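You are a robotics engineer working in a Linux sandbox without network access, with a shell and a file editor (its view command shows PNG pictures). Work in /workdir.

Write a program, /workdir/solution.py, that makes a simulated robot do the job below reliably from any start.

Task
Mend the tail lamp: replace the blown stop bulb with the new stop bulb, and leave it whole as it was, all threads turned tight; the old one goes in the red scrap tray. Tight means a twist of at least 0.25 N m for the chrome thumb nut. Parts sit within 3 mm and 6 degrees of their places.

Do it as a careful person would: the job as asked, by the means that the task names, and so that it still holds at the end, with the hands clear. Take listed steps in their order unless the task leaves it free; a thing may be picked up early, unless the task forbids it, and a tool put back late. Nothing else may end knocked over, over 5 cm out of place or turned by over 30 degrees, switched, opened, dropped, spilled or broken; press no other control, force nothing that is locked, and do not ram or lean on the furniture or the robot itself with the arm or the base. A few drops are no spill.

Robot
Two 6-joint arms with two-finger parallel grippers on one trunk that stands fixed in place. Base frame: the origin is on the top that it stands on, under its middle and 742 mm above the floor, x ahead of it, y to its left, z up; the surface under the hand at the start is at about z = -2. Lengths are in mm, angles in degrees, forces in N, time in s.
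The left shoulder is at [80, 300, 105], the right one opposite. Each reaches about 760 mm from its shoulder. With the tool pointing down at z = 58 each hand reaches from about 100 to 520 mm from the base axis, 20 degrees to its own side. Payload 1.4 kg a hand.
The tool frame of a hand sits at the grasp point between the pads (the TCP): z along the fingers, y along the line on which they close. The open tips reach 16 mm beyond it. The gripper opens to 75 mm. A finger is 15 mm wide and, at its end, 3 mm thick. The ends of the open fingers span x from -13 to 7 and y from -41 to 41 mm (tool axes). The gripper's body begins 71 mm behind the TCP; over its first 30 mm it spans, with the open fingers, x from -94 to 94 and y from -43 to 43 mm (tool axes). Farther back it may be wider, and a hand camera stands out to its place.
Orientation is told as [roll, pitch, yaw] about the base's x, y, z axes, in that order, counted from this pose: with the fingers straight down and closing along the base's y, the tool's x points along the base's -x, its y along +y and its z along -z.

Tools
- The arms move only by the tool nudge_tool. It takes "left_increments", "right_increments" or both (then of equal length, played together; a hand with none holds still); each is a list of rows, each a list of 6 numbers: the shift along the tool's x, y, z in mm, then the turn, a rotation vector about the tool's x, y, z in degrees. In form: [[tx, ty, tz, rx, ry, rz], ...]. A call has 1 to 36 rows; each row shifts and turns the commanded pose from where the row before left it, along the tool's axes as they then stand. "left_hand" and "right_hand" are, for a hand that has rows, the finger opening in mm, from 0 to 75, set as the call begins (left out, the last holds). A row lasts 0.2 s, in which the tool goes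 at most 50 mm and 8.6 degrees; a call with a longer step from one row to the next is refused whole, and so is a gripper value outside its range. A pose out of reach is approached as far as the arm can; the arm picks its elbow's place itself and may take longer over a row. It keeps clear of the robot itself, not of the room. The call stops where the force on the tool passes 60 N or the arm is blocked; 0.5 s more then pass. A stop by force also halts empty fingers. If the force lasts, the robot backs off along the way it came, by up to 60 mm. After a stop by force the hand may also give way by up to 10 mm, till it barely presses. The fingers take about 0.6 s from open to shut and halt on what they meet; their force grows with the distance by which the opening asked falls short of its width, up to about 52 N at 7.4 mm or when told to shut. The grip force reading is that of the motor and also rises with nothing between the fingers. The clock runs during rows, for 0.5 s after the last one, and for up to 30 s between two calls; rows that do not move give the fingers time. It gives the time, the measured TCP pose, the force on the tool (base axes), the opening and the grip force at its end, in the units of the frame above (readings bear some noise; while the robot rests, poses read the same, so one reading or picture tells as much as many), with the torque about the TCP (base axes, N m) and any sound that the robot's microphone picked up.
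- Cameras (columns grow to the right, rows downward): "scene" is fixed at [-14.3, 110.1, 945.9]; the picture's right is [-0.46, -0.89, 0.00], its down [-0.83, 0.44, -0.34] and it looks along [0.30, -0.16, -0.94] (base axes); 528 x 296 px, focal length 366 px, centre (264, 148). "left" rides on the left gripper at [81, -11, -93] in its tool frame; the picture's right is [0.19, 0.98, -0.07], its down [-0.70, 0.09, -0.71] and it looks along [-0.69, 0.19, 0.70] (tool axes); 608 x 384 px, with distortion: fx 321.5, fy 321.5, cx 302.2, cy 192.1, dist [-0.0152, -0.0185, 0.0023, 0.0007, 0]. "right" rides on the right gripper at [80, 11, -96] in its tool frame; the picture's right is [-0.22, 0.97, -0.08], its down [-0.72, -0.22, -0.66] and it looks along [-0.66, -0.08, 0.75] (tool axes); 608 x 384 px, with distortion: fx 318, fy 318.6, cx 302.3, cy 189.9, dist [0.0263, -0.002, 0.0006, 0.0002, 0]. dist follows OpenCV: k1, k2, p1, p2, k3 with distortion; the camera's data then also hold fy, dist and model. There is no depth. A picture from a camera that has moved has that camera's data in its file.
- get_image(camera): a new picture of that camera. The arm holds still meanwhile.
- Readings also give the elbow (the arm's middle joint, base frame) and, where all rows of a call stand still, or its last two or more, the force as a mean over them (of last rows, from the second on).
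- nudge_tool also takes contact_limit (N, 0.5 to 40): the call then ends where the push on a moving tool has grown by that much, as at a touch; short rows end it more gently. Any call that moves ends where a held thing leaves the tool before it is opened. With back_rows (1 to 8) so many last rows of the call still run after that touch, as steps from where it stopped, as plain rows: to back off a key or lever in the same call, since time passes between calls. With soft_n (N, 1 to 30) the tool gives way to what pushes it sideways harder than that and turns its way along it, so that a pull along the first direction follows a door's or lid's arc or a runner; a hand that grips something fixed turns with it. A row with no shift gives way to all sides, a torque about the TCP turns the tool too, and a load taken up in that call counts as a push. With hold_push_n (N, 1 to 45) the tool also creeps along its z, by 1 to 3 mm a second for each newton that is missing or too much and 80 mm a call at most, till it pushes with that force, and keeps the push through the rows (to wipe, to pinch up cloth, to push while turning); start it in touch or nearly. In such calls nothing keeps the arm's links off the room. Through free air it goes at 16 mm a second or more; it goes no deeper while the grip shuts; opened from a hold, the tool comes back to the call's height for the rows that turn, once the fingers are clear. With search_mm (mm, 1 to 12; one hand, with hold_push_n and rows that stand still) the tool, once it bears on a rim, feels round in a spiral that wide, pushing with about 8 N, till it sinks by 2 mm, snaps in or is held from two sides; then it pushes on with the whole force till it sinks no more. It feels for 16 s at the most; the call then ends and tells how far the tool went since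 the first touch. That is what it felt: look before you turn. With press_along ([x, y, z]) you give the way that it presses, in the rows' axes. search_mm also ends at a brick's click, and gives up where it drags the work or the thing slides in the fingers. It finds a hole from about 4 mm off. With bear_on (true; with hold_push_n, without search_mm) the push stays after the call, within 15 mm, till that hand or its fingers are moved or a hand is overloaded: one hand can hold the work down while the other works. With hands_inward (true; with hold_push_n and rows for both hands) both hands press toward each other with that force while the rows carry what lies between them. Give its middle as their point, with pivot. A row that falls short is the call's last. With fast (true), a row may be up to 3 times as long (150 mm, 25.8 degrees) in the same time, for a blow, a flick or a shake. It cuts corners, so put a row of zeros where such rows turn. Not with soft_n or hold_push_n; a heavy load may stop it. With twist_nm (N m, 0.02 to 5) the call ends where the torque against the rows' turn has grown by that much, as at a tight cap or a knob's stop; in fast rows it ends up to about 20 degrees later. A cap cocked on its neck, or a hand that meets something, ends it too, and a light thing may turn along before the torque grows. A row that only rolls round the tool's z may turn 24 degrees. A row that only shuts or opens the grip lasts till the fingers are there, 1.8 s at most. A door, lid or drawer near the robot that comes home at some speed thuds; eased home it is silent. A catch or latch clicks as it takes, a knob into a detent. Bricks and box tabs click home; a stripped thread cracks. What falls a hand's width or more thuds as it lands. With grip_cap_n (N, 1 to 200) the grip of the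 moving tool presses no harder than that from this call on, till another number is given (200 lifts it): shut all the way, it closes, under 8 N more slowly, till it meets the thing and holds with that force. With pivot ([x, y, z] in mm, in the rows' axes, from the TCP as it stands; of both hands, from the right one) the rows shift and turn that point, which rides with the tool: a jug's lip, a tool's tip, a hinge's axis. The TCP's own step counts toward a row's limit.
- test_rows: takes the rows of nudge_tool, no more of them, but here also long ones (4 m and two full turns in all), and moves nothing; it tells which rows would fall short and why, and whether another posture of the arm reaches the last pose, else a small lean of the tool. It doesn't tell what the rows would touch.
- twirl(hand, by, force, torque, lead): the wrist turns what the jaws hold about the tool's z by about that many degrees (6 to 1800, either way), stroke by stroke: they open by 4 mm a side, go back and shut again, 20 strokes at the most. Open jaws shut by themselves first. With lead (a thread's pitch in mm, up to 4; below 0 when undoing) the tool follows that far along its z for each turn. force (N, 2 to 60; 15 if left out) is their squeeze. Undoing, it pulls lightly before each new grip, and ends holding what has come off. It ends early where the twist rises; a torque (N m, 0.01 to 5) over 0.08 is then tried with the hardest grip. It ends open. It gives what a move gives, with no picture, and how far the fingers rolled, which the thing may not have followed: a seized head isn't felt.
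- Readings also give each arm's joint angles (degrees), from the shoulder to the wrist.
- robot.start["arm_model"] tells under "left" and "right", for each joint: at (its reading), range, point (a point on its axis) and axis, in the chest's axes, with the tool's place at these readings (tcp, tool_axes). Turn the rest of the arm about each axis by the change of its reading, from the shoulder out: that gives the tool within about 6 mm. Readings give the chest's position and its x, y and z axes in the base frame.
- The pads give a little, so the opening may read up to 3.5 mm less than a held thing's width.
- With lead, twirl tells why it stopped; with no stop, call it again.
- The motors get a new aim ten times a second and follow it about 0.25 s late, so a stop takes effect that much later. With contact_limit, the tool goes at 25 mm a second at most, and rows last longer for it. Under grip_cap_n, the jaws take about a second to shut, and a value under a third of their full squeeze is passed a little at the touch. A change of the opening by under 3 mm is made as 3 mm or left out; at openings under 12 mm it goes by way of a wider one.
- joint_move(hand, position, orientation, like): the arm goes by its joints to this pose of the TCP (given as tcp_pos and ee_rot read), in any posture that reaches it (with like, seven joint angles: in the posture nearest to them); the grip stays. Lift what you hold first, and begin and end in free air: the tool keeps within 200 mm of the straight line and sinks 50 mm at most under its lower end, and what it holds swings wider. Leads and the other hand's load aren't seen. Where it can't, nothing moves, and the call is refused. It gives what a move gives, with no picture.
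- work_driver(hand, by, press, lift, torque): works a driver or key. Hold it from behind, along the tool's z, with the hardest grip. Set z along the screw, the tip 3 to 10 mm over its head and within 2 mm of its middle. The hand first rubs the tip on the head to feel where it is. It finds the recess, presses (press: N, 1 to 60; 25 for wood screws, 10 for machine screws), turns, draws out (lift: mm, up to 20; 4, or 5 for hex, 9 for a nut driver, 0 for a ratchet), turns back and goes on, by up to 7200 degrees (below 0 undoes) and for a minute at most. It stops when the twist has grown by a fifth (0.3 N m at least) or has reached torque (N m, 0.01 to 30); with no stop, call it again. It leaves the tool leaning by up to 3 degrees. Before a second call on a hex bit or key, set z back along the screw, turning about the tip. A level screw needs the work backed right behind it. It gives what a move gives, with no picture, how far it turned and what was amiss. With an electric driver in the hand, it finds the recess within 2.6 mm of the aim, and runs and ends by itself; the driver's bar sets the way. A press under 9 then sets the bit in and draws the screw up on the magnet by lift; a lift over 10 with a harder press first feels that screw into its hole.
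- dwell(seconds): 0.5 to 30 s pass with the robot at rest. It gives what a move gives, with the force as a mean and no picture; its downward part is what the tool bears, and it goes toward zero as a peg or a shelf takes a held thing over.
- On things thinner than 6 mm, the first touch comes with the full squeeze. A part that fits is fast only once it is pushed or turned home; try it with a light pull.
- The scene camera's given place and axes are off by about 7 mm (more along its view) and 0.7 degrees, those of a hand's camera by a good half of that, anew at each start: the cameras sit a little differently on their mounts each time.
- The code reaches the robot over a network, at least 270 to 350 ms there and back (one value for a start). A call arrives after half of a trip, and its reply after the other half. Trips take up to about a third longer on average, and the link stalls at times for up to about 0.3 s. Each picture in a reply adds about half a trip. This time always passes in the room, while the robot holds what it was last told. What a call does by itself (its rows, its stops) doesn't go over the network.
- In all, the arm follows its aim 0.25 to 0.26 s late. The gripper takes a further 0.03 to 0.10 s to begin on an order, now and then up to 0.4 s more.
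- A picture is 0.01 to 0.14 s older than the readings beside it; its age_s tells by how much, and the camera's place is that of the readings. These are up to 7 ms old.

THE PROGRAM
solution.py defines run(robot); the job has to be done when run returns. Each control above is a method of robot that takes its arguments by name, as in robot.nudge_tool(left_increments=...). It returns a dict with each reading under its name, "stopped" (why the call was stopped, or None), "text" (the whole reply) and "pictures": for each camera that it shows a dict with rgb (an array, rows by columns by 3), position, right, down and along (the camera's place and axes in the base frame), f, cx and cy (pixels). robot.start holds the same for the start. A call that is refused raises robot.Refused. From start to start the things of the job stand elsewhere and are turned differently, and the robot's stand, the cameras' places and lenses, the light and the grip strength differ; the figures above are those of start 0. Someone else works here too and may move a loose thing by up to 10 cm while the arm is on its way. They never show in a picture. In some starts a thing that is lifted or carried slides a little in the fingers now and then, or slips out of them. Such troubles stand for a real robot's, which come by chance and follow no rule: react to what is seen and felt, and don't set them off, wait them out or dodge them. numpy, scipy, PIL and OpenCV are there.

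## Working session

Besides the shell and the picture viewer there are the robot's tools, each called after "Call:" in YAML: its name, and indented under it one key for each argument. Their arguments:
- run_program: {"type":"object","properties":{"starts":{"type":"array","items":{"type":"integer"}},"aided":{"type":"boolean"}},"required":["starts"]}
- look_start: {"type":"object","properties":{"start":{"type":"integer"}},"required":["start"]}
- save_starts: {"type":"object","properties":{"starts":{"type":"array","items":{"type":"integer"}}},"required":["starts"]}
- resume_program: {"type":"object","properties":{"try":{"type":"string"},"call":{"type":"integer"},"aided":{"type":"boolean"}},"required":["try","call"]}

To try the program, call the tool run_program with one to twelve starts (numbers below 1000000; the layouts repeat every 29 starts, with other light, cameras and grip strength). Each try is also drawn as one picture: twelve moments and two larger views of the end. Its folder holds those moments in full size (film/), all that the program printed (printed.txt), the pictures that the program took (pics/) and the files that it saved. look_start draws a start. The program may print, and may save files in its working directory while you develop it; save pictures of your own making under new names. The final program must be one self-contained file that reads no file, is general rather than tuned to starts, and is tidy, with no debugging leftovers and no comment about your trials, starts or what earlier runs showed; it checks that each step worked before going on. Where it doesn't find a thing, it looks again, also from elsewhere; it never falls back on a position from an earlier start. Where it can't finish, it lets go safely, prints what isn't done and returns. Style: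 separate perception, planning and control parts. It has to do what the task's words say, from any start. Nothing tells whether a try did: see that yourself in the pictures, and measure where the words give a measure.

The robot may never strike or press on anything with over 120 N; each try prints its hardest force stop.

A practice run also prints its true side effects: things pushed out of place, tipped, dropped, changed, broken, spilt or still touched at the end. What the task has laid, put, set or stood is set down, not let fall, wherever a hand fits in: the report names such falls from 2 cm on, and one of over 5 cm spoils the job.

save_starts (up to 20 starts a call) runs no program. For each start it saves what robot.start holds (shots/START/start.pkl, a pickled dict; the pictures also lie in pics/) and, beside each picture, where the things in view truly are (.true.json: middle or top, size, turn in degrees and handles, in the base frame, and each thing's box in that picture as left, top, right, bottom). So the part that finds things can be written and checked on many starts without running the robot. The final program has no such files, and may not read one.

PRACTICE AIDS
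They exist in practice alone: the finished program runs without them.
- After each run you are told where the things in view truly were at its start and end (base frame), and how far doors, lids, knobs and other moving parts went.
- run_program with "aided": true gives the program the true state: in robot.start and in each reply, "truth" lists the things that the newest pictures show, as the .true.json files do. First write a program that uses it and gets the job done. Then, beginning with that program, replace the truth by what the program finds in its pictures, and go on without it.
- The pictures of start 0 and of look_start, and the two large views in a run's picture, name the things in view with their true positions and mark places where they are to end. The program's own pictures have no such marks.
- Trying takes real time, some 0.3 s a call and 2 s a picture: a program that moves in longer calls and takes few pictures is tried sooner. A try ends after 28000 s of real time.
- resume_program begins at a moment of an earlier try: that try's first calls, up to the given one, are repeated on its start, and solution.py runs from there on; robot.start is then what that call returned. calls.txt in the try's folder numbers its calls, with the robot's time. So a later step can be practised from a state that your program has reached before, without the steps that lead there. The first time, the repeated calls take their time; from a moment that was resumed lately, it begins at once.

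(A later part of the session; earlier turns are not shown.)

```bash
cd /workdir && cat src/70_* src/75_*
```

```text
# ======================================================================
# Control: the arms
# ======================================================================

class Link:
    """The calls to the robot, and its latest readings."""

    def __init__(self, robot):
        self.robot, self.readings = robot, dict(robot.start)

    def call(self, name, **arguments):
        try:
            reply = getattr(self.robot, name)(**arguments)
        except self.robot.Refused as refusal:
            raise Trouble(f"{name} was refused: {refusal}") from None
        self.readings.update(reply)
        return reply

    def picture(self, camera):
        return Picture(self.call("get_image", camera=camera)["pictures"][camera])


class Arm:
    """Moves one hand to true poses, through its calibrated linkage.

    aim holds the commanded joints. A joint sticks until its aim is BREAKAWAY ahead, and then jumps.
    Held back, it presses by STIFFNESS, in N m a degree.
    """

    STILL = [0.0] * 6
    BREAKAWAY = np.array([0.2, 0.65, 0.4, 0.36, 0.32, 0.42])
    STIFFNESS = np.array([1.4, 1.4, 1.4, 0.175, 0.175, 0.175])
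    SWING, SHOULDER, ELBOW, WRIST, _, ROLL = np.eye(6)

    def __init__(self, link, side):
        self.link, self.side = link, side
        self.nominal = self.linkage = Linkage(side)
        self.aim, self.play, self.load = self.joints, np.zeros(6), None

    def reading(self, name):
        return np.array(self.link.readings[f"{self.side}_{name}"], float)

    @property
    def read_pose(self):
        axes = Rotation.from_euler("xyz", self.reading("ee_rot"), degrees=True).as_matrix()
        return pose(axes, self.reading("tcp_pos")) @ FINGERS_DOWN

    @property
    def joints(self):
        return self.nominal.joints_for(self.read_pose)

    @property
    def pose(self):
        return self.pose_at(self.joints)

    @property
    def opening(self):
        return float(self.reading("gripper_width"))

    def pose_at(self, q):
        return self.linkage.tool_pose(q) @ from_step(self.play)

    def joints_for(self, tool):
        return self.linkage.joints_for(tool @ inverse(from_step(self.play)))

    # ------------------------------------------------------------------ in free air

    def nudge(self, rows, opening=None, bearing=False, **options):
        """Plays rows. bearing tells that the hand may be held back by what it touches."""
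        options[f"{self.side}_increments"] = [[round(float(v), 4) for v in row] for row in rows]
        if opening is not None:
            options[f"{self.side}_hand"] = float(np.clip(opening, 0, 75))
        reply = self.link.call("nudge_tool", **options)
        reply["cut short"] = bool(reply["stopped"]) or "out of reach" in reply["text"]
        if reply["cut short"] or not (bearing or np.abs(self.aim - self.joints).max() > 5):
            self.accept_sag()
        if self.load and self.opening < self.load.width / 2:
            self.load.fallen = True
            raise Trouble(f"the {self.let_go().name} slipped out of the fingers")
        return reply

    def accept_sag(self):
        """Counts what the joints trail by, beyond their friction, as lasting."""
        self.aim = self.joints + (self.aim - self.joints).clip(-self.BREAKAWAY, self.BREAKAWAY)

    def follow(self, path, stride=30.0, rest=0, **options):
        """Runs through the joint readings in path, at most stride mm a row."""
        rows, aims = [], [self.aim]
        for goal in path + path[-1:] * rest:
            for count in itertools.count(1):
                leg = np.linspace(aims[-1], goal, count + 1)
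                poses = [self.nominal.tool_pose(q) for q in leg]
                steps = np.array([step_between(a, b) for a, b in zip(poses, poses[1:])])
                if (np.linalg.norm(steps.reshape(-1, 2, 3), axis=2) <= [stride, min(8.0, stride)]).all():
                    break
            rows, aims = rows + list(steps), aims + list(leg[1:])
        for first in range(0, len(rows), 36):
            self.aim = aims[min(first + 36, len(rows))]
            reply = self.nudge(rows[first:first + 36], **options)
            if reply["cut short"]:
                break
        return reply

    def trace(self, poses, stride=10.0, **options):
        """Leads the tool through poses, each joint ahead by what its friction holds back."""
        path, last, lead = [], self.joints, (self.aim - self.joints).clip(-self.BREAKAWAY, self.BREAKAWAY)
        for tool in poses:
            q = self.joints_for(tool)
            lead = np.clip(lead + 3 * (q - last), -0.7 * self.BREAKAWAY, 0.7 * self.BREAKAWAY)
            path.append(q + lead)
            last = q
        return self.follow(path, stride, **options)

    def line(self, goal, stride=10.0, **options):
        """Moves the tool straight to a pose."""
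        start = self.pose
        step = step_between(start, goal)
        count = 1 + int(max(np.linalg.norm(step[:3]) / min(12, 3 * stride), np.linalg.norm(step[3:]) / 7))
        return self.trace([start @ from_step(step * k / count) for k in range(1, count + 1)], stride, **options)

    def creep(self, change, **options):
        """Turns some joints a little, through their friction; the others stay stuck."""
        way, lead = np.sign(change), self.aim - self.joints
        wanted = self.joints + change + way * np.maximum(way * lead, 0.55 * self.BREAKAWAY)
        self.follow([np.where(way, wanted, self.aim)], 2.5, rest=1, **options)

    def settle(self, goal, within=1.0, tries=4):
        """Brings the tool to rest within so many millimetres and degrees of a pose."""
        for _ in range(tries):
            if np.linalg.norm(step_between(self.pose, goal).reshape(2, 3), axis=1).max() < within:
                break
            error = self.joints_for(goal) - self.joints
            self.creep(error * (np.abs(error) > 0.3 * self.BREAKAWAY))

    def dip(self, goal, depth):
        """Lines the load up just above a pose, and dips it that far beyond with the shoulder alone."""
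        part = self.load
        outward = turn(Z, -heading(goal[:3, 3] - self.linkage.foot[:3, 3]))

        def miss(q):
            """How far its tip has to go outward, sideways and up, and its ends round."""
            place = self.pose_at(q) @ part.in_hand
            twist = np.radians(wrap(heading(goal[:3, 0]) - heading(place[:3, 0])))
            return np.r_[apply(outward, apply(goal, part.tip) - apply(place, part.tip)), twist * part.SPAN]

        def cure(q, error, chosen, outward_joint=self.WRIST):
            joints = np.array([outward_joint, self.SWING, self.SHOULDER, self.ROLL])[chosen]
            slopes = np.array([miss(q) - miss(q + 0.1 * joint) for joint in joints]).T * 10
            return np.linalg.solve(slopes[chosen], error[chosen]) @ joints

        for tries in range(16):
            q = self.joints
            gap, error = -miss(q)[2], miss(q + cure(q, miss(q), [2]))
            amiss = np.abs(error) > part.PRECISION * (1 + tries / 10)
            if not amiss.any():
                break
            error[2], amiss[2] = 4 - gap, True
            change = cure(q, 0.7 * error, amiss, self.WRIST if tries % 6 < 4 else self.ELBOW)
            self.creep(change * (1 - self.SHOULDER) if 2.7 < gap < 6.5 else change)
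        self.creep(cure(self.joints, miss(self.joints) - depth, [2]), bearing=True)

    # ------------------------------------------------------------------ in touch

    def ease(self):
        """Takes back the push with which the hand bears on something."""
        self.follow([self.joints], 4)

    def rub(self, push=3.0, pull=1.8):
        """Bears lightly on the load's tip and pulls it round, harder and harder, so that it slides in."""
        part, q = self.load, self.joints
        here, *near = (apply(self.pose_at(p) @ part.in_hand, part.tip) for p in [q, *(q + 0.1 * np.eye(6))])
        give = np.degrees(np.array(near) - here) / 100 / self.STIFFNESS[:, None]
        twist = self.ROLL * part.SPAN / 45
        path = [self.aim + give @ [k * pull * np.cos(25 * k), k * pull * np.sin(25 * k), -push]
                + twist * np.sin(15 * k) * k for k in np.linspace(0.1, 1, 28)]
        self.follow(path + [self.aim - give @ Z], 12, rest=1, bearing=True)

    def bear_down(self, force):
        """Pushes straight down until a sound is heard or that force is reached, then eases off."""
        start, aim, depth = self.pose, self.aim, 0.0
        for _ in range(8):
            depth += np.clip(force - self.reading("force")[2], 4, 16)
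            reply = self.trace([raised(start, -depth)], 4, bearing=True, rest=2)
            if reply["cut short"] or reply.get("heard") or self.reading("force")[2] > force:
                break
        self.follow([aim], 6, rest=1, bearing=True)

    def tug(self):
        """Pulls lightly upward. Tells whether what the fingers hold came along; if not, eases off."""
        start, aim = self.pose, self.aim
        self.line(raised(start, 8), 4, bearing=True, rest=1)
        if self.pose[2, 3] > start[2, 3] + 4:
            return True
        self.follow([aim], 8, bearing=True)
        return False

    # ------------------------------------------------------------------ fingers

    def set_fingers(self, opening):
        self.nudge([self.STILL], opening)

    def grip(self, force):
        self.nudge([self.STILL] * 4, 0.0, bearing=True, grip_cap_n=float(force))
        return self.opening

    def take_up(self, part):
        """Notes that the part now goes with the hand, in the middle between its fingers."""
        in_hand = inverse(self.pose) @ part.pose
        self.load, part.in_hand, part.seated = part, shift(y=-in_hand[1, 3]) @ in_hand, False

    def let_go(self):
        part, self.load = self.load, None
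        part.pose, part.in_hand = self.pose @ part.in_hand, None
        return part


# ======================================================================
# Control: looking for things, taking them and putting them in their places
# ======================================================================

class Worker:
    LEEWAY = 2.3  # how far a part may seem off the height at which it belongs

    def __init__(self, robot):
        self.link = Link(robot)
        self.arms = {side: Arm(self.link, side) for side in SIDES}
        self.mounts = {side: camera_mount(Picture(robot.start["pictures"][side]), arm.read_pose, arm.opening)
                       for side, arm in self.arms.items()}
        self.bench, self.planner, self.busy, self.views = None, None, None, []

    # ------------------------------------------------------------------ moving

    def joints(self):
        return {side: arm.joints for side, arm in self.arms.items()}

    def travel(self, arm, goal, opening=None):
        widest = max(arm.opening, opening or 0)
        for posture in self.planner.route(arm.side, arm.joints, goal, widest, arm.load):
            arm.follow([posture], 22 if arm.load else 30, rest=1, opening=opening)
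            if np.abs(arm.joints - posture).max() > 5:
                arm.ease()
                raise NoWay(f"the {arm.side} arm was held up")

    def engage(self, arm):
        """Makes this the working arm, and sends the other to rest."""
        if self.busy not in (None, arm):
            self.travel(self.busy, REST)
        self.busy = arm

    def go(self, arm, tool, opening=None):
        self.engage(arm)
        arm.play = np.zeros(6)
        self.travel(arm, arm.joints_for(tool).clip(Linkage.LOW, Linkage.HIGH), opening)

    # ------------------------------------------------------------------ looking

    def snap(self, arm):
        return arm.side, self.link.picture(arm.side), self.joints(), arm.opening, arm.load

    def adopt_calibration(self):
        for side, arm in self.arms.items():
            arm.linkage = self.bench.calibration.linkages[side]

    def look(self, arm):
        """Takes a picture, and from it where the hand is and how its load lies."""
        shot = self.snap(arm)
        view = self.bench.hand_view(*shot)
        arm.play = self.bench.sight(view)
        self.adopt_calibration()
        view.shows_load = bool(arm.load) and self.bench.follow_load(arm.load, view, arm.opening)
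        return view

    def look_at(self, point, thing, sides=SIDES, yaw=0):
        """A close view of a point, or None if no camera gets there."""
        arms = [arm for arm in self.arms.values() if arm.load] or [self.arms[side] for side in sides]
        choices = [(arm, *self.planner.viewpoint(arm.side, point, thing, yaw)) for arm in arms]
        for arm, _, tool in sorted(choices, key=lambda choice: choice[1] + 4 * (choice[0] is not self.busy)):
            if tool is not None:
                with contextlib.suppress(NoWay):
                    self.go(arm, tool, None if arm.load else 75)
                    return self.look(arm)
        return None

    def sweep(self):
        """Pictures from both hands, drawn in and swung over the bench; they end at rest."""
        shots = []
        for arm in self.arms.values():
            for swing in (80, 35, -10, REST[0]):
                arm.follow([np.r_[swing, REST[1:]]], rest=1, opening=0)
                shots.append(self.snap(arm))
        return shots

    def survey(self):
        """Finds the lamp, calibrates both arms by it and maps the bench."""
        for arm in self.arms.values():
            arm.follow([np.r_[arm.joints[0], REST[1:]]], opening=0)
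        shots, scene = self.sweep(), self.link.picture("scene")
        pictures = [("scene", scene)] + [shot[:2] for shot in shots]
        places = (find_lamp(View(name, picture, picture.stated)) for name, picture in pictures)
        place = next((place for place in places if place is not None), None)
        if place is None:
            raise Trouble("the lamp is not to be seen")
        bench = self.bench = Bench(self.mounts, place)
        self.planner = Planner(bench)
        views = [bench.hand_view(*shot) for shot in shots]
        bench.calibrate(views)
        self.adopt_calibration()
        self.views = views + [bench.scene_view(scene, self.joints())]
        bench.learn_colours(self.views)
        bench.map_clutter(self.views)
        for side, nut in zip(SIDES, bench.lamp.nuts):
            for yaw in (-70, 0, 70):
                point = apply(bench.lamp.housing.pose, [0.6 * nut.x, 0, 88])
                self.views += filter(None, [self.look_at(point, bench.lamp.housing, [side], yaw)])
        for view in self.views:
            if view.name in SIDES:
                bench.place_camera(view)

    def places_to_look(self, thing):
        """Where it was, where something like it shows, and last what the lamp and the distance hide."""
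        if thing.pose is not None:
            last = thing.pose[:3, 3] * (X + Y)
            yield from [last] + list(last + ring(75, corners=4))
            self.engage(None)
            self.views = [self.bench.hand_view(*shot) for shot in self.sweep()]
            self.views.append(self.bench.scene_view(self.link.picture("scene"), self.joints()))
        leads = self.bench.leads(thing, self.views)
        yield from leads[:2]
        yield from apply(self.bench.lamp.housing.pose, lattice([-90, 0, 90], [70], [0]))
        yield from leads[2:6]
        yield from apply(self.bench.lamp.housing.pose, [[0, -70, 0], [-170, 0, 0], [170, 0, 0]])
        yield from lattice([400, 250, 120], range(-525, 526, 150), [0])

    def find(self, thing):
        """Sees from close by where a loose thing lies."""
        for point in self.places_to_look(thing):
            for _ in range(3):
                view = self.look_at(point * (X + Y) + 12 * Z, thing)
                place = self.bench.search(thing, view).find(point, 200) if view else None
                if place is None:
                    break
                if distance(place, shift(*point)) < 45:
                    thing.pose = place
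                    return view
                point = place[:3, 3]
        raise Trouble(f"the {thing.name} is not to be found")

    def is_in_seat(self, part, view, lowest, highest):
        """Whether a part is seen square over its seat between these heights; if so, it counts as seated."""
        height = self.bench.height_in_seat(part, view, (lowest + highest) / 2) if view else None
        part.seated = height is not None and lowest - self.LEEWAY < height < highest + self.LEEWAY
        if part.seated:
            part.pose, part.fallen = raised(part.seat, np.clip(height, lowest, highest)), False
        return part.seated

    def check_seat(self, part, lowest, highest):
        """Sees that a part is in its seat, if need be from other sides too."""
        part.pose, part.seated, part.fallen = raised(part.seat, highest), False, True
        views = (self.look(self.busy) if yaw is None else self.look_at(part.pose[:3, 3], part, yaw=yaw)
                 for yaw in (None, 0, 70))
        if not any(self.is_in_seat(part, view, lowest, highest) for view in views):
            raise Trouble(f"the {part.name} does not sit right")

    def locate(self, part):
        """Finds a part that is out of its seat. If it fell over the lamp, it may be back in it or lie on the lamp."""
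        point = apply(part.pose, part.middle) * (X + Y) + Housing.PLATE_TOP * Z
        if part.fallen and self.bench.lamp.housing.distance(point) < 30 + part.SPAN:
            views = list(filter(None, (self.look_at(point, part, yaw=yaw) for yaw in (-90, 0, 90))))
            if any(self.is_in_seat(part, view, 0, part.LANDING) for view in views):
                return
            place = self.bench.hunt(part, views)
            if place is not None:
                part.pose = place
                return
        self.find(part)

    # ------------------------------------------------------------------ taking and putting

    def come_over(self, arm, tool, part):
        """Takes the open fingers over the pose in which they are to hold a part; returns a view from there."""
        try:
            self.go(arm, raised(tool, part.RISE), part.opening)
        except NoWay:
            self.planner.shunned[arm.side].append(tool)
            raise
        return self.look(arm)

    def descend(self, arm, tool, rise):
        """Brings the open fingers straight down to a pose, unless they meet something."""
        arm.settle(raised(tool, rise), 1.5, 3)
        for _ in range(2):
            arm.line(tool, 6, contact_limit=10)
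            if arm.pose[2, 3] < tool[2, 3] + 6:
                return
        arm.line(raised(tool, rise))
        self.planner.shunned[arm.side].append(tool)
        raise Trouble("something is in the fingers' way")

    def clasp(self, arm, part, force=None):
        """Shuts the fingers and checks that the part is between them."""
        if abs(arm.grip(force or part.SQUEEZE) + 2 - part.width) > 4:
            arm.set_fingers(part.opening)
            arm.line(raised(arm.pose, part.RISE))
            raise Trouble(f"the fingers missed the {part.name}")

    def pick(self, part, carry, force=None):
        arm, part.pose = self.arms[carry.side], carry.start
        view = self.come_over(arm, part.pose @ carry.grasp, part)
        if not part.seated:
            place = self.bench.search(part, view).confirm(part.pose)
            if place is None:
                raise Trouble(f"the {part.name} is no longer where it was")
            part.pose = place
        tool = part.pose @ carry.grasp
        self.descend(arm, tool, part.RISE)
        arm.settle(tool)
        self.clasp(arm, part, force)
        arm.take_up(part)
        return arm

    def lift(self, arm):
        """Draws the load straight up, pulling harder while it sticks."""
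        start, aim, part = arm.pose, arm.aim, arm.load
        for extra in (0, 12, 24, 36):
            arm.line(raised(start, part.RISE + extra), 4, bearing=True, rest=1)
            if arm.pose[2, 3] - start[2, 3] > part.RISE - 12:
                arm.accept_sag()
                arm.line(raised(start, part.RISE), 6)
                return
        arm.follow([aim], 4, rest=1, bearing=True)
        self.release(arm)
        raise Trouble(f"the {part.name} does not come loose")

    def release(self, arm):
        part = arm.let_go()
        arm.set_fingers(part.opening)
        arm.line(raised(arm.pose, part.RISE), 8, rest=1)

    def lower(self, arm, goal):
        """Sets the load down by feel."""
        tool = goal @ inverse(arm.load.in_hand)
        arm.line(raised(tool, 10))
        arm.settle(raised(tool, 10), 2, 2)
        for _ in range(3):
            arm.line(raised(tool, -10), 2, contact_limit=4)
            if arm.pose[2, 3] < tool[2, 3] + 3:
                break

    def hover(self, arm, goals):
        """Takes the load over the best of the goals; returns that goal and a view from there."""
        part = arm.load
        for _ in range(8):
            _, goal = self.planner.destination(arm.side, part, inverse(part.in_hand), goals)
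            if goal is None:
                break
            with contextlib.suppress(NoWay):
                self.go(arm, raised(goal, part.RISE) @ inverse(part.in_hand))
                return goal, self.look(arm)
            goals = [choice for choice in goals if np.linalg.norm(step_between(choice[0], goal)) > 28]
        raise Trouble(f"the {part.name} can't be brought to its place as it is held")

    def put_by(self, arm, spots):
        """Sets the load down on one of the spots that is bare, and sees that it lies there."""
        part = arm.load
        for _ in range(4):
            goal, view = self.hover(arm, spots)
            footprint = apply(goal, part.cloud())[:, None] * (X + Y) + ring(8, corners=4)
            if self.bench.is_bare(view, footprint.reshape(-1, 3)):
                break
            self.bench.clutter.add(goal[:3, 3], 20, 15)
            spots = [spot for spot in spots if distance(spot[0], goal) > 60]
        else:
            raise Trouble(f"there is no room for the {part.name}")
        self.lower(arm, goal)
        self.release(arm)
        tipped = abs(goal[2, 2] - part.lying()[2, 2]) > 0.05
        place = None if tipped else self.bench.search(part, self.look(arm)).confirm(goal)
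        part.fallen = place is None
        if part.fallen:
            self.find(part)
        else:
            part.pose = place

    def fetch(self, part, goals, seating=False):
        """Takes a part so that it can be brought to one of the goals, laying it anew first if need be."""
        for _ in range(5):
            carry = self.planner.carry(part, goals, seating)
            arm = self.pick(part, carry)
            self.lift(arm)
            self.look(arm)
            if carry.goals is goals:
                return arm
            self.put_by(arm, carry.goals)
        raise Trouble(f"the {part.name} can't be brought to its place")

    def try_seat(self, arm, way_round, aside):
        """Lowers the load into its seat, aiming that far aside; returns the height at which it came to rest."""
        part = arm.load
        entry, landing = part.ENTRY * part.size, part.LANDING * part.size

        def goal(above):
            return shift(*aside) @ raised(part.seat @ way_round, above)

        def height():
            return (arm.pose @ part.in_hand - goal(0))[2, 3]

        arm.line(goal(entry + 5) @ inverse(part.in_hand), 4, rest=1)
        if not self.look(arm).shows_load:
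            raise Trouble(f"the {part.name} does not show in the fingers")
        arm.settle(goal(entry + 4.5) @ inverse(part.in_hand), 1.5)
        arm.dip(goal(entry), 4)
        if height() > entry - 2:
            arm.rub()
        for _ in range(2):
            if height() > entry - 2:
                break
            place = arm.pose @ part.in_hand
            below = flat_pose(*place[:2, 3], goal(landing - 5)[2, 3], heading(place[:3, 0]))
            arm.line(below @ inverse(part.in_hand), 1.5, bearing=True, rest=2)
            if height() < landing + self.LEEWAY:
                break
            arm.rub()
        reached = height()
        arm.ease()
        return reached

    def seat(self, part):
        """Fetches a part, lowers it into its seat and sees that it lies there.

        The camera tells least well how far off a nut is; the height at which it is stopped mends that.
        """
        goals = [(place, 0.0) for place in part.alike(part.seat)]
        arm = self.fetch(part, goals, seating=True)
        goal, view = self.hover(arm, goals)
        way_round = pose((inverse(part.seat) @ goal)[:3, :3])
        clear = raised(part.seat @ way_round, part.RISE)
        sight_line, misjudged = apply(clear, part.tip) - view.camera[:3, 3], np.zeros(3)
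        arm.settle(clear @ inverse(part.in_hand))
        asides = part.PRECISION * np.array([0 * X, 0 * X, 5 * X, -5 * X, 4 * Y, -4 * Y, 10 * X, -10 * X])
        for aside in apply(turn(Z, heading(sight_line)), asides):
            height = self.try_seat(arm, way_round, misjudged + aside)
            if height < part.LANDING * part.size + self.LEEWAY:
                self.release(arm)
                return self.check_seat(part, 0.5 * part.LANDING, part.LANDING)
            if isinstance(part, Nut):
                misjudged = sight_line / sight_line[2] * np.clip(misjudged[2] + height - part.ENTRY * part.size, -2, 2)
        arm.line(clear @ inverse(part.in_hand), 4)
        raise Trouble(f"the {part.name} does not go into its seat")
```

```bash
cd /workdir && cat src/80_* dev/hook.py dev/rec.py; cat dev/s.sh dev/t.sh
```

```text
# ======================================================================
# The job
# ======================================================================

class Repair(Worker):
    SNUG, TIGHT_ENOUGH, TIGHT = 0.2, 0.29, 0.35
    FIRM_GRIP, HARDEST_GRIP = 40, 200
    ATTEMPTS = 5

    # ------------------------------------------------------------------ turning nuts

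    def come_to_nut(self, stroke, yaw):
        nut, arm = stroke.nut, self.arms[stroke.side]
        seen = self.bench.height_in_seat(nut, self.come_over(arm, stroke.tool(yaw, 0), nut), nut.height)
        height = nut.height if seen is None else np.clip(seen, 0, nut.LANDING)
        self.descend(arm, stroke.tool(yaw, height), nut.RISE - height)
        return arm, height

    def grip_nut(self, stroke, yaw, height, force=None):
        arm, nut = self.arms[stroke.side], stroke.nut
        nut.pose = raised(nut.seat, height)
        arm.settle(stroke.tool(yaw, height), 1.5, 3)
        self.clasp(arm, nut, force)

    def wind_back(self, stroke, yaws, height):
        arm = self.arms[stroke.side]
        arm.set_fingers(stroke.nut.opening)
        arm.trace([stroke.tool(yaw, height) for yaw in yaws], 30)

    def unscrew(self, nut):
        """Turns a nut until a light pull lifts it; ends holding it."""
        stroke = self.planner.stroke(nut)
        yaws, share = stroke.yaws, np.ptp(stroke.yaws) / 360
        arm, height = self.come_to_nut(stroke, yaws[0])
        for _ in range(int(12 / share)):
            self.grip_nut(stroke, yaws[0], height, self.HARDEST_GRIP if height < 1.5 else None)
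            height = min(height + share * nut.PITCH, nut.LANDING)
            arm.trace([stroke.tool(yaw, height) for yaw in yaws[1:]], 30, bearing=True, rest=1)
            if height > nut.LANDING - 1.8 and arm.tug():
                nut.pose = arm.pose @ inverse(stroke.grasp)
                arm.take_up(nut)
                arm.line(stroke.tool(yaws[-1], nut.RISE), 5, rest=1)
                self.look(arm)
                return arm
            self.wind_back(stroke, yaws[-2::-1], height)
        arm.line(stroke.tool(yaws[0], nut.RISE))
        raise Trouble(f"the {nut.name} does not come off")

    def turn_down(self, stroke, height, twist, yaws, stride, push=0.0, force=None):
        """One clockwise stroke; tells whether the nut withstood it with that twist."""
        arm = self.arms[stroke.side]
        self.grip_nut(stroke, yaws[0], height, force)
        reply = arm.trace([stroke.tool(yaw, height - push) for yaw in yaws[1:]], stride, bearing=True, twist_nm=twist)
        reached = np.argmin([angle_between(stroke.tool(yaw, 0)[:3, 1], arm.pose[:3, 1]) for yaw in yaws])
        if push and not reply["stopped"]:
            arm.ease()
        self.wind_back(stroke, yaws[reached::-1], height)
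        return bool(reply["stopped"])

    def screw_down(self, nut):
        """Turns a nut until it withstands the full twist, and sees that it is down on its seat."""
        stroke = self.planner.stroke(nut)
        yaws, share = stroke.yaws[::-1], np.ptp(stroke.yaws) / 360
        arm, height = self.come_to_nut(stroke, yaws[0])
        twists, tight = itertools.chain([self.TIGHT] * 2, itertools.repeat(self.TIGHT_ENOUGH)), False
        for _ in range(int(10 / share)):
            if self.turn_down(stroke, height, self.SNUG, yaws, 30, push=4.0 * (height > nut.LANDING - 1.5)):
                tight = self.turn_down(stroke, height, next(twists), yaws[:10], 2.5, force=self.HARDEST_GRIP)
                if tight:
                    break
            height = max(height - share * nut.PITCH, 0)
        arm.line(stroke.tool(yaws[0], nut.RISE), rest=1)
        self.check_seat(nut, 0, nut.LANDING)
        if not tight or nut.height > self.LEEWAY:
            self.take_off(nut)
            raise Trouble(f"the {nut.name} does not run down its thread")

    # ------------------------------------------------------------------ steps

    def take_stock(self):
        self.survey()
        for thing in (self.bench.tray, self.bench.lamp.new_bulb):
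            self.views.append(self.find(thing))
        self.bench.map_clutter(self.views)

    def spots_for(self, part):
        """Places to put a part by that leave room for the surround and for the work on the socket."""
        lamp, reserved = self.bench.lamp, []
        if lamp.surround.seated and part is not lamp.surround:
            spots = self.planner.spots(lamp.surround, lamp.surround.seat)
            carry = self.planner.carry(lamp.surround, spots, False)
            _, spot = self.planner.destination(carry.side, lamp.surround, carry.grasp, spots)
            reserved = apply(spot, lamp.surround.cloud())
        if part is lamp.lens:
            reserved = apply(part.seat, np.vstack([ring(radius) for radius in (60, 90, 120)]))
        return self.planner.spots(part, part.seat, reserved)

    def take_off(self, part):
        if not part.seated:
            self.locate(part)
        if part.seated or part.perched:
            spots = self.spots_for(part)
            self.put_by(self.unscrew(part) if isinstance(part, Nut) and part.seated else self.fetch(part, spots), spots)

    def is_scrapped(self):
        tray = self.bench.tray
        if tray.holds_bulb(self.find(tray)):
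            return True
        views = (self.look_at(tray.pose[:3, 3], tray, yaw=yaw) for yaw in (-90, 90))
        return any(view and tray.holds_bulb(view) for view in views)

    def scrap(self, bulb):
        tray = self.bench.tray
        if bulb.seated or not self.is_scrapped():
            if not bulb.seated:
                self.locate(bulb)
            arm = self.fetch(bulb, self.planner.places_in(tray, bulb))
            for _ in range(3):
                self.find(tray)
                goal, view = self.hover(arm, self.planner.places_in(tray, bulb))
                if self.bench.search(tray, view).is_there():
                    break
            else:
                raise Trouble("the tray does not show under the hand")
            self.lower(arm, goal)
            self.release(arm)
            if not self.is_scrapped():
                raise Trouble(f"the {bulb.name} does not show in the tray")
        bulb.pose = None

    def press_home(self, bulb):
        """Pushes a bulb down, harder each time, until it withstands a light pull."""
        arm = self.pick(bulb, self.planner.carry(bulb, [(place, 0.0) for place in bulb.alike(bulb.seat)], True),
                        self.FIRM_GRIP)
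        start = arm.pose
        for force in (34, 41, 48):
            arm.bear_down(force)
            loose = arm.tug()
            if not loose:
                break
            arm.line(start, 3, bearing=True)
        self.release(arm)
        self.check_seat(bulb, 0, bulb.LANDING if loose else 0.7)
        if loose:
            raise Trouble(f"the {bulb.name} does not hold in its socket")

    def put_on(self, part):
        if not part.seated:
            self.locate(part)
        if not part.seated:
            self.seat(part)
        if isinstance(part, Bulb):
            self.press_home(part)
        elif isinstance(part, Nut):
            self.screw_down(part)

    def steps(self):
        yield "find the lamp, the tray and the new bulb", self.take_stock
        lamp = self.bench.lamp
        covers = [lamp.lens, lamp.surround] + lamp.nuts
        plan = [("take off", self.take_off, part) for part in covers[::-1]]
        plan += [("scrap", self.scrap, lamp.old_bulb), ("put in", self.put_on, lamp.new_bulb)]
        plan += [("put back", self.put_on, part) for part in covers]
        for verb, action, part in plan:
            yield f"{verb} the {part.name}", functools.partial(action, part)
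        yield "draw the hands back", functools.partial(self.engage, None)

    def recover(self):
        arm = self.busy
        if arm and arm.load:
            self.put_by(arm, self.planner.spots(arm.load, arm.pose))

    def attempt(self, action):
        for tries_left in reversed(range(self.ATTEMPTS)):
            try:
                self.recover()
                return action()
            except Trouble:
                if not tries_left:
                    raise

    def run(self):
        for name, action in self.steps():
            try:
                self.attempt(action)
            except Trouble as trouble:
                print(f"Not done: {name}, and what follows it ({trouble}).")
                return


def run(robot):
    Repair(robot).run()
import io as _io, traceback as _tb, os as _os
class _P(_pk.Pickler):
    def persistent_id(s,o):
        if isinstance(o,type) and globals().get(o.__name__) is o: return o.__name__
        if isinstance(o,Link): return '@link'
        if isinstance(o,View): return '@none'
class _U(_pk.Unpickler):
    def persistent_load(s,n): return s.link if n=='@link' else None if n=='@none' else globals()[n]
def _p(T): return None if T is None else f'{T[:3,3].round(1)} tilt {angle_between(T[:3,2],Z):.1f} yaw {heading(T[:3,0]):.1f}'
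def _wrap(cls,name,after=None,before=None):
    f=getattr(cls,name)
    def g(*a,**k):
        if before: before(*a,**k)
        t=_time.process_time(); r=f(*a,**k); _G['dt']=_time.process_time()-t
        if after: after(r,*a,**k)
        return r
    setattr(cls,name,g)
_G={}
_TN={'nut':'chrome thumb nut','surround':'chrome lamp surround','red lens':'red tail lens','amber lens':'amber tail lens','blown':'blown stop bulb','new':'new stop bulb','tray':'red scrap tray'}
def _truth(thing,T):
    rec=_G['rec']; G=_G.get('G')
    if G is None or T is None: return ''
    n=next(v for k,v in _TN.items() if k in thing.name); b=thing.boxes; c=apply(T,(b[:,0].min(0)+b[:,1].max(0))/2+(Z if 'bulb' in n else 0))
    L=[(c-apply(G,t['centre']),t) for t in rec.things().get(n,[])]
    if not L: return ''
    d,t=min(L,key=lambda x:np.linalg.norm(x[0])); return f" ERR {d.round(1)} ttilt {t['tilt']}"
def _fit(r,f,pic,shape,guess,spread,screen=Shape(),tries=4):
    t=Trace(pic,shape,f.place,screen); dump('fit',dict(n=getattr(pic,'n',0),px=t.pixels.astype(np.float32),match=f.match),{'pictures':{}}); _G['fit']=f; _G['best']=max(_G.get('best',0),f.merit); _G.setdefault('fits',[]).append((round(float(f.match),2),f.count)); del _G['fits'][:-3]
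_wrap(Fit,'__init__',_fit)
_wrap(Link,'picture',lambda r,s,c:setattr(r,'n',_G['rec'].n))
_m=lambda:f"m{_G['fit'].match:.2f}/{_G['fit'].count}"
_wrap(Bench,'sight',lambda r,b,v:say('sight',v.picture.n,v.name,_m(),'play',r,'size',round(b.calibration.size*260,1),'z',b.calibration.stand[2,3].round(1)))
_wrap(Bench,'follow_load',lambda r,b,p,v,o:say('inhand',p.name,_G['fits'][-2:],step_between(_G['ih'],p.in_hand),_truth(p,v.camera@inverse(b.calibration.mounts[v.name])@p.in_hand)),lambda b,p,v,o:_G.update(ih=p.in_hand))
_wrap(Bench,'height_in_seat',lambda r,b,p,v,h:say('inseat',p.name,v.picture.n,_m(),'NO' if r is None else '',step_between(p.seat,_G['fit'].pose),_truth(p,_G['fit'].pose)))
_wrap(Bench,'leads',lambda r,b,t,v:say('leads',t.name,[p[:2].round().tolist() for p in r[:5]],round(_G['dt'],1)))
_wrap(Search,'confirm',lambda r,s,g,*a,**k:say('confirm',s.thing.name,s.view.picture.n,_m(),'score',s.scores(g if r is None else r)[0].round(2),'NO '+_p(g) if r is None else _p(r),'' if r is None else (r-g)[:3,3].round(1),_truth(s.thing,r)))
_wrap(Search,'find',lambda r,s,m,*a:say('confirm',s.thing.name,s.view.picture.n,f"m{_G['best']:.2f}",'score',0 if r is None else s.scores(r)[0].round(2),'NO' if r is None else _p(r),_truth(s.thing,r)),lambda *a:_G.update(best=0))
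_wrap(Bench,'hunt',lambda r,b,p,v:say('hunt',p.name,[x.picture.n for x in v],_p(r),_truth(p,r),round(_G['dt']),'s; truth',[(apply(_G['G'],t['centre']).round(),t['tilt']) for k,n in _TN.items() if k in p.name for t in _G['rec'].things().get(n,[])]),lambda b,p,v:_save(f'hunt{v[0].picture.n}.pkl',(b,p,[(x.picture.n,x.camera) for x in v])))
def _save(name,o):
    import gzip
    with gzip.open(name,'wb',1) as f: _P(f).dump(o)
_wrap(Planner,'carry',lambda r,s,p,g,*a,**k:say('carry',p.name,r.side,round(r.cost,1),'direct' if r.goals is g else 'RELAY',_p(r.start@r.grasp@FINGERS_DOWN),round(_G['dt'],1),'s'))
_wrap(Planner,'stroke',lambda r,s,n:say('stroke',r.side,r.yaws[[0,-1]],_p(r.tool(0,0)@FINGERS_DOWN)))
_wrap(Worker,'hover',lambda r,s,a,g:say('hover',a.load.name,_p(r[0]),'q',a.joints.round()))
_wrap(Worker,'release',before=lambda s,a,*x,**k:say('release',a.load.name,_p(a.pose@a.load.in_hand),'vs seat',((a.pose@a.load.in_hand)-a.load.seat)[:3,3]))
_wrap(Arm,'settle',lambda r,a,g,*x,**k:say('  settled',step_between(a.pose,g)))
_wrap(Arm,'ease',before=lambda a:a.load and say('ease at',_rel(a),a.reading('force')))
_rel=lambda a:np.r_[apply(a.pose@a.load.in_hand,a.load.tip)-apply(a.load.seat,a.load.tip),angle_between((a.pose@a.load.in_hand)[:3,2],Z),wrap(heading((a.pose@a.load.in_hand)[:3,0])-heading(a.load.seat[:3,0]),180)*(a.load.SPAN>0)]
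for _n in ('rub','bear_down','dip'): _wrap(Arm,_n,lambda r,a,*x,_n=_n,**k:say(_n,_G['rec'].n-_G['n0'],'calls',_rel(a),a.reading('force')),lambda *x,**k:_G.update(n0=_G['rec'].n))
_wrap(Tray,'holds_bulb',lambda r,t,v:say('holds',v.picture.n,r))
_wrap(Search,'is_there',lambda r,s:say('is_there',s.view.picture.n,r))
_wrap(Arm,'tug',lambda r,a:say('  tug',r))
def _tr(s,*a):
    Exception.__init__(s,*a); say('TROUBLE',_G['rec'].n,*a)
    if 'not to be found' in a[0] or _G['rec'].n>1400: raise SystemError('dev stop')
Trouble.__init__=_tr
def run(robot):
    import gzip
    rec=_G['rec']=Rec(robot); skip=0
    if RESUME:
        u=_U(gzip.open(RESUME)); u.link=Link(rec); job,skip,rec.n,_G['G']=u.load(); job.views=[]
        for t in [job.bench.lamp.housing]+job.bench.lamp.parts: t.design=t.outline()
    else: job=Repair(rec)
    plain=Repair.steps
    def steps(s):
        for k,(name,action) in enumerate(plain(s)):
            if k<skip: continue
            if k==1 and not RESUME and robot.start.get('truth'):
                T={t['name']:t for t in robot.start['truth']}; t=T['chrome lamp surround']; N=[np.array(x['centre']) for x in robot.start['truth'] if 'nut' in x['name']]
                yaw=t['yaw']+(wrap(heading(N[1]-N[0])-t['yaw'],180) if len(N)>1 else 0)
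                _G['G']=s.bench.lamp.housing.pose@inverse(flat_pose(*t['centre'][:2],t['centre'][2]-57.2*t['size'][0]/260,yaw)); say('true size',t['size'])
            if k:
                with gzip.open(f'step{k}.pkl','wb',1) as f: _P(f).dump((s,k,rec.n,_G.get('G')))
            say('STEP',k,name,'call',rec.n,'t',s.link.readings['time_s'],'cpu',round(_time.process_time()))
            if k>=STOP: return
            yield name,action
    Repair.steps=steps
    try: EXTRA(job) if EXTRA else job.run()
    except Exception: say(_tb.format_exc()); raise
    say('END',rec.n)
import pickle as _pk, time as _time
_STD=('tcp_pos','ee_rot','_force','mean force','_torque','gripper_width','joint angles','elbow','chest','time_s','joints allow','taken')
def say(*a):
    with open('trace.txt','a') as f, np.printoptions(precision=2,suppress=True,linewidth=200): print(*a,file=f)
def dump(name,kw,d):
    with open('log.pkl','ab') as f: _pk.dump((name,kw,d),f)
def note(**kw): dump('note',kw,{'pictures':{}})
class Rec:
    def __init__(s,robot):
        s._r=robot; s.start=robot.start; s.Refused=robot.Refused; s._add('start',{},robot.start); s.n=0; s.truth=robot.start.get('truth')
    def _add(s,name,kw,rep):
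        d={k:v for k,v in rep.items() if k!='pictures'}
        d['pictures']={c:{**{k:v for k,v in p.items() if k!='rgb'},'png':cv2.imencode('.png',np.ascontiguousarray(p['rgb'][...,::-1]))[1].tobytes()} for c,p in rep.get('pictures',{}).items()}
        dump(name,kw,d)
    def __getattr__(s,name):
        if name.startswith('_'): raise AttributeError(name)
        def call(**kw):
            rep=getattr(s._r,name)(**kw); s.n+=1; rep['n']=s.n; s._add(name,kw,rep); s.truth=rep.get('truth') or s.truth
            side=kw.get('hand') or ('left' if 'left_increments' in kw else 'right')
            ex=' / '.join(l for l in rep['text'].split('\n') if not any(k in l.split(':')[0] for k in _STD))
            a=' '.join(f"{k}={len(v) if 'incre' in k else np.round(v,2) if not isinstance(v,(str,bool)) else v}" for k,v in kw.items()).replace('_increments','')
            if 'time_s' in rep: say(f"  #{s.n} {name[:5]} {a} t={rep['time_s']}",*[np.array(rep[side+'_'+k]) for k in ('tcp_pos','ee_rot','force')],'w',rep[side+'_gripper_width'],rep[side+'_finger_force'],('>> '+ex) if ex else '')
            else: say(f"  #{s.n} {name[:5]} {a}",ex)
            return rep
        return call
    def things(s):
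        T={}
        for t in s.truth or []: T.setdefault(t['name'],[]).append(t)
        return T
# s.sh run-prefix : troubles, big in-hand shifts, dips
for d in /workdir/runs/$1*; do echo "== $(basename $d)" $(awk '/^STEP/{printf "%s@%s ",$2,$(NF-4)}' $d/trace.txt); awk '/^STEP/{s=$2} /^TROUBLE|^Traceback|Error/{print s": "$0} /^dip/{n[s]++} /^rub/{r[s]++} /RELAY/{print s": RELAY"} /heard: (thud|crack)|left the|slipped/{print s": "$1,substr($0,index($0,">>"),110)} END{for(k in n) printf "dips%s=%s/%s ",k,n[k],r[k]; print ""}' $d/trace.txt | cut -c1-150; python3 - $d <<'P'
import sys,re
for l in open(sys.argv[1]+'/trace.txt'):
    if l.startswith('inhand'):
        v=list(map(float,re.findall(r'\] \[([^\]]*)\]',l)[0].split()))
        if max(map(abs,v))>3: print('   ',l.strip()[:140])
P
done
python3 - $1 <<'P'
import sys,re,glob,math
for d in sorted(glob.glob(f'/workdir/runs/{sys.argv[1]}*')):
    last={}
    for l in open(d+'/trace.txt'):
        m=re.match(r'confirm (.*) (\d+) m\S+ score \S+ \[([^\]]*)\]',l)
        if m:
            p=list(map(float,m[3].split()))
            if m[1] in last and math.dist(p,last[m[1]])>9: print('MOVED',d[-12:],m[1],m[2],last[m[1]],p)
            last[m[1]]=p
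P
# t.sh run [from-step] : high-level trace
awk -v s="${2:-0}" '/^STEP/{on=($2>=s)} on' /workdir/runs/$1/trace.txt | grep -v '^  settled' | grep -v '^  #[^>]*$' | cut -c1-${3:-200}
```

Call:
resume_program:
  try: "020_start120"
  call: 395
  aided: true

```text
start 120: the program crashed; ended at 1550 s after 124 calls; force stops 0; side effects: none; picture: runs/021_start120/film.png
truly, at the start (base frame, mm): amber tail lens middle [242.0, 6.0, 64.0], turned -86.0 degrees; red tail lens middle [247.0, -72.0, 64.0], turned -86.0 degrees; chrome lamp surround middle [245.0, -33.0, 53.0], turned -86.0 degrees; new stop bulb middle [357.0, 6.0, 7.0], turned 90.0 degrees; chrome thumb nut middle [237.0, 80.0, 66.0], turned -154.0 degrees; chrome thumb nut middle [252.0, -147.0, 64.0], turned -86.0 degrees; red scrap tray inside top [251.0, 179.0, 0.0], turned -109.0 degrees; red scrap tray middle [251.0, 179.0, 9.0], turned -109.0 degrees; tail lamp leaflet middle [497.0, -83.0, 122.0], turned -90.0 degrees; insulating tape roll middle [595.0, -515.0, 6.0], turned -85.0 degrees; bearing grease tub middle [553.0, 624.0, 37.0], turned -78.0 degrees; primer aerosol middle [578.0, -627.0, 88.0], turned -94.0 degrees
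truly, at the end (base frame, mm): amber tail lens middle [242.0, 6.0, 64.0], turned -86.0 degrees; red tail lens middle [247.0, -72.0, 64.0], turned -86.0 degrees; chrome lamp surround middle [245.0, -34.0, 53.0], turned -87.0 degrees; chrome thumb nut middle [126.0, 104.0, 3.0], turned -95.0 degrees; chrome thumb nut middle [235.0, -121.0, 64.0], turned 130.0 degrees; blown stop bulb middle [248.0, 174.0, 11.0], turned 1.0 degrees; red scrap tray inside top [251.0, 179.0, 0.0], turned -109.0 degrees; spares block middle [223.0, -373.0, 8.0], turned -118.0 degrees; tail lamp leaflet middle [497.0, -83.0, 122.0], turned -90.0 degrees; red scrap tray middle [251.0, 179.0, 9.0], turned -109.0 degrees; insulating tape roll middle [595.0, -515.0, 6.0], turned -85.0 degrees; primer aerosol middle [578.0, -627.0, 88.0], turned -94.0 degrees
Traceback (most recent call last):
  File "solution.py", line 2390, in run
    try: EXTRA(job) if EXTRA else job.run()
         ~~~~~^^^^^
  File "solution.py", line 2406, in EXTRA
    j.attempt(go)
    ~~~~~~~~~^^^^
  File "solution.py", line 2268, in attempt
    return action()
  File "solution.py", line 2405, in go
    arm=j.fetch(n,goals,True); j.hover(arm,[(p@shift(z=26*(off[0]<-30)+tilt/8)@turn(Y,tilt),0.) for p in n.alike(n.seat@shift(*off))]); _drop(j,arm)
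  File "solution.py", line 2028, in fetch
    carry = self.planner.carry(part, goals, seating)
  File "solution.py", line 2326, in g
    t=_time.process_time(); r=f(*a,**k); _G['dt']=_time.process_time()-t
                              ~^^^^^^^^
  File "solution.py", line 1487, in carry
    raise Trouble(f"the {part.name} can't be reached")
<run_path>.Trouble: the nut at the red end can't be reached
```

```bash
cd /workdir && grep -v '^  settled' runs/021_start120/trace.txt | grep -v '^  #[^>]*$' | grep -v '^sight' | cut -c1-260 | head -90; ls runs/021_start120
```

```text
DROPTEST (-14, 5) 0
confirm nut at the red end 398 m0.63 score 0.89 [160.2 -58.   -1. ] tilt 0.1 yaw -0.0  ERR [ 0.9  1.2 -0.2] ttilt 0
carry nut at the red end right 6.0 direct [160.2 -58.1  18.5] tilt 0.1 yaw 90.0 0.2 s
confirm nut at the red end 401 m0.67/78 score 0.89 [160.4 -59.7  -1.7] tilt 0.2 yaw 90.0 [ 0.2 -1.7 -0.7]  ERR [ 1.2 -0.5 -0.9] ttilt 0
inhand nut at the red end [(0.61, 66), (0.61, 65)] [-0.56 -0.44 -0.05 -0.13  0.62  0.  ]  ERR [ 1.   1.4 -1.8] ttilt 0
inhand nut at the red end [(0.62, 63), (0.63, 62)] [-0.3   0.04  0.14 -0.18  0.38 -0.  ]  ERR [-0.4  1.1  0.5] ttilt 1
hover nut at the red end [ 257.3 -137.6   61.3] tilt 0.0 yaw 93.4 q [ 48.   3. 105.  71.  90. -46.]
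TROUBLE 419 the nut at the red end slipped out of the fingers
DROPTEST (5, 3) 0
inseat nut at the red end 422 m0.11/66 NO [ 0.26 -0.08  6.73  0.03  0.13  0.  ]  ERR [ -3.6 -15.2   7.9] ttilt 0
inseat nut at the red end 424 m0.15/69 NO [ 0.05  0.01  1.61 -0.11  0.01  0.  ]  ERR [ -3.5 -15.    2.8] ttilt 0
inseat nut at the red end 426 m0.25/76 NO [-0.2   1.3   6.64 -0.63 -0.17 -0.  ]  ERR [ -2.2 -14.7   7.8] ttilt 0
hunt nut at the red end [422, 424, 426] [ 256.5 -136.4   61.9] tilt 0.8 yaw 70.2  ERR [-0.3  0.5  1.7] ttilt 0 44 s; truth [(array([128., 100.,   7.]), 0), (array([ 257., -137.,   68.]), 0)]
carry nut at the red end right 7.7 direct [ 256.3 -136.4   81.4] tilt 0.8 yaw 100.2 0.2 s
confirm nut at the red end 428 m0.70/74 score 0.0 [ 257.  -135.3   60.3] tilt 0.6 yaw 100.2 [ 0.5  1.1 -1.6]  ERR [0.2 1.6 0.1] ttilt 0
inhand nut at the red end [(0.65, 62), (0.66, 64)] [-0.63 -0.3   0.67  0.17  0.97 -0.  ]  ERR [0.5 1.  1.2] ttilt 0
inhand nut at the red end [(0.6, 63), (0.6, 63)] [-0.08  0.26  0.12  0.08  0.13  0.  ]  ERR [-0.4  0.7  1.9] ttilt 1
hover nut at the red end [ 256.5 -156.7   61.3] tilt 0.0 yaw 3.4 q [ 34.   2. 107.  70.  92.  29.]
TROUBLE 440 the nut at the red end slipped out of the fingers
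DROPTEST (-18, -8) 40
inseat nut at the red end 442 m0.19/59 NO [-0.19 -0.05  0.98 -0.02 -0.03  0.  ]  ERR [-53.1  61.5  63.1] ttilt 180
inseat nut at the red end 444 m0.12/68 NO [ 0.14 -0.02  0.99  0.02  0.06 -0.  ]  ERR [-53.1  61.2  63.1] ttilt 180
inseat nut at the red end 446 m0.16/69 NO [-0.24  0.02  8.65 -0.   -0.13  0.  ]  ERR [-53.1  61.6  70.8] ttilt 180
hunt nut at the red end [442, 444, 446] None  45 s; truth [(array([128., 100.,   7.]), 0), (array([ 306., -213.,    7.]), 180)]
confirm nut at the red end 448 m0.56 score 0.86 [ 307.2 -211.9   16.4] tilt 180.0 yaw -180.0  ERR [0.9 1.3 2.5] ttilt 180
confirm nut at the red end 451 m0.59 score 0.89 [ 3.049e+02 -2.145e+02 -1.000e-01] tilt 0.0 yaw 0.0  ERR [-1.4 -1.2  0.7] ttilt 180
carry nut at the red end right 5.4 direct [ 304.9 -214.5   19.4] tilt 0.0 yaw -60.0 0.1 s
confirm nut at the red end 453 m0.61/78 score 0.88 [ 307.8 -212.7   -2.3] tilt 0.2 yaw -60.0 [ 2.9  1.8 -2.2]  ERR [ 1.6  0.5 -1.4] ttilt 180
inhand nut at the red end [(0.58, 61), (0.59, 64)] [-0.37 -0.13 -1.28  0.04  0.81  0.  ]  ERR [ 1.6  0.6 -2.7] ttilt 180
inhand nut at the red end [(0.68, 65), (0.72, 62)] [ 0.52 -0.16 -0.61  0.16 -0.27  0.  ]  ERR [ 0.4  2.5 -3.2] ttilt 142
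hover nut at the red end [ 244.1 -134.4   66.3] tilt 40.0 yaw -86.6 q [  7. -16. 136.  57.  53.  94.]
TROUBLE 468 the nut at the red end slipped out of the fingers
DROPTEST (3, 22) 0
inseat nut at the red end 471 m0.11/64 NO [-0.25 -0.04 -2.48 -0.04 -0.06 -0.  ]  ERR [ 17.3 -25.9  -1.3] ttilt 180
inseat nut at the red end 473 m0.16/68 NO [ 0.01 -0.07  0.54 -0.04 -0.01 -0.  ]  ERR [ 17.3 -26.1   1.7] ttilt 180
inseat nut at the red end 475 m0.16/73 NO [ 0.28 -0.11 -3.48  0.05  0.09 -0.  ]  ERR [ 17.3 -26.4  -2.3] ttilt 180
hunt nut at the red end [471, 473, 475] None  47 s; truth [(array([128., 100.,   7.]), 0), (array([ 236., -126.,   68.]), 180)]
confirm nut at the red end 477 m0.00 score 0 NO 
confirm nut at the red end 480 m0.23 score 0 NO 
confirm nut at the red end 483 m0.19 score 0 NO 
confirm nut at the red end 485 m0.00 score 0 NO 
confirm nut at the red end 488 m0.31 score 0 NO 
leads nut at the red end [[408.0, 104.0], [408.0, -278.0], [91.0, -193.0], [26.0, -199.0], [407.0, -224.0]] 1.4
confirm nut at the red end 508 m0.33 score 0 NO 
confirm nut at the red end 511 m0.43 score 0.09 [ 415.6 -291.6   14.2] tilt 90.1 yaw -107.5  ERR [ 180.4 -158.5  -53.4] ttilt 180
TROUBLE 511 the nut at the red end can't be reached
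confirm nut at the red end 513 m0.48 score 0.09 [ 418.5 -293.    11.9] tilt 89.9 yaw 94.7  ERR [ 182.7 -159.8  -55.6] ttilt 180
TROUBLE 513 the nut at the red end can't be reached
confirm nut at the red end 515 m0.54 score 0.09 [ 417.1 -292.9   12.8] tilt 90.1 yaw -95.9  ERR [ 181.5 -159.7  -54.7] ttilt 180
TROUBLE 515 the nut at the red end can't be reached
confirm nut at the red end 517 m0.52 score 0.09 [ 418.2 -292.7   11.7] tilt 89.9 yaw 94.7  ERR [ 182.4 -159.6  -55.9] ttilt 180
TROUBLE 517 the nut at the red end can't be reached
confirm nut at the red end 519 m0.56 score 0.09 [ 416.8 -292.6   12.7] tilt 90.1 yaw -96.0  ERR [ 181.2 -159.4  -54.8] ttilt 180
TROUBLE 519 the nut at the red end can't be reached
Traceback (most recent call last):
  File "solution.py", line 2390, in run
    try: EXTRA(job) if EXTRA else job.run()
         ~~~~~^^^^^
  File "solution.py", line 2406, in EXTRA
    j.attempt(go)
    ~~~~~~~~~^^^^
  File "solution.py", line 2268, in attempt
    return action()
  File "solution.py", line 2405, in go
    arm=j.fetch(n,goals,True); j.hover(arm,[(p@shift(z=26*(off[0]<-30)+tilt/8)@turn(Y,tilt),0.) for p in n.alike(n.seat@shift(*off))]); _drop(j,arm)
  File "solution.py", line 2028, in fetch
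    carry = self.planner.carry(part, goals, seating)
  File "solution.py", line 2326, in g
    t=_time.process_time(); r=f(*a,**k); _G['dt']=_time.process_time()-t
                              ~^^^^^^^^
  File "solution.py", line 1487, in carry
    raise Trouble(f"the {part.name} can't be reached")
<run_path>.Trouble: the nut at the red end can't be reached

calls.txt
film
film.png
hunt422.pkl
hunt442.pkl
hunt471.pkl
log.pkl
pics
printed.txt
solution.py
trace.txt
```

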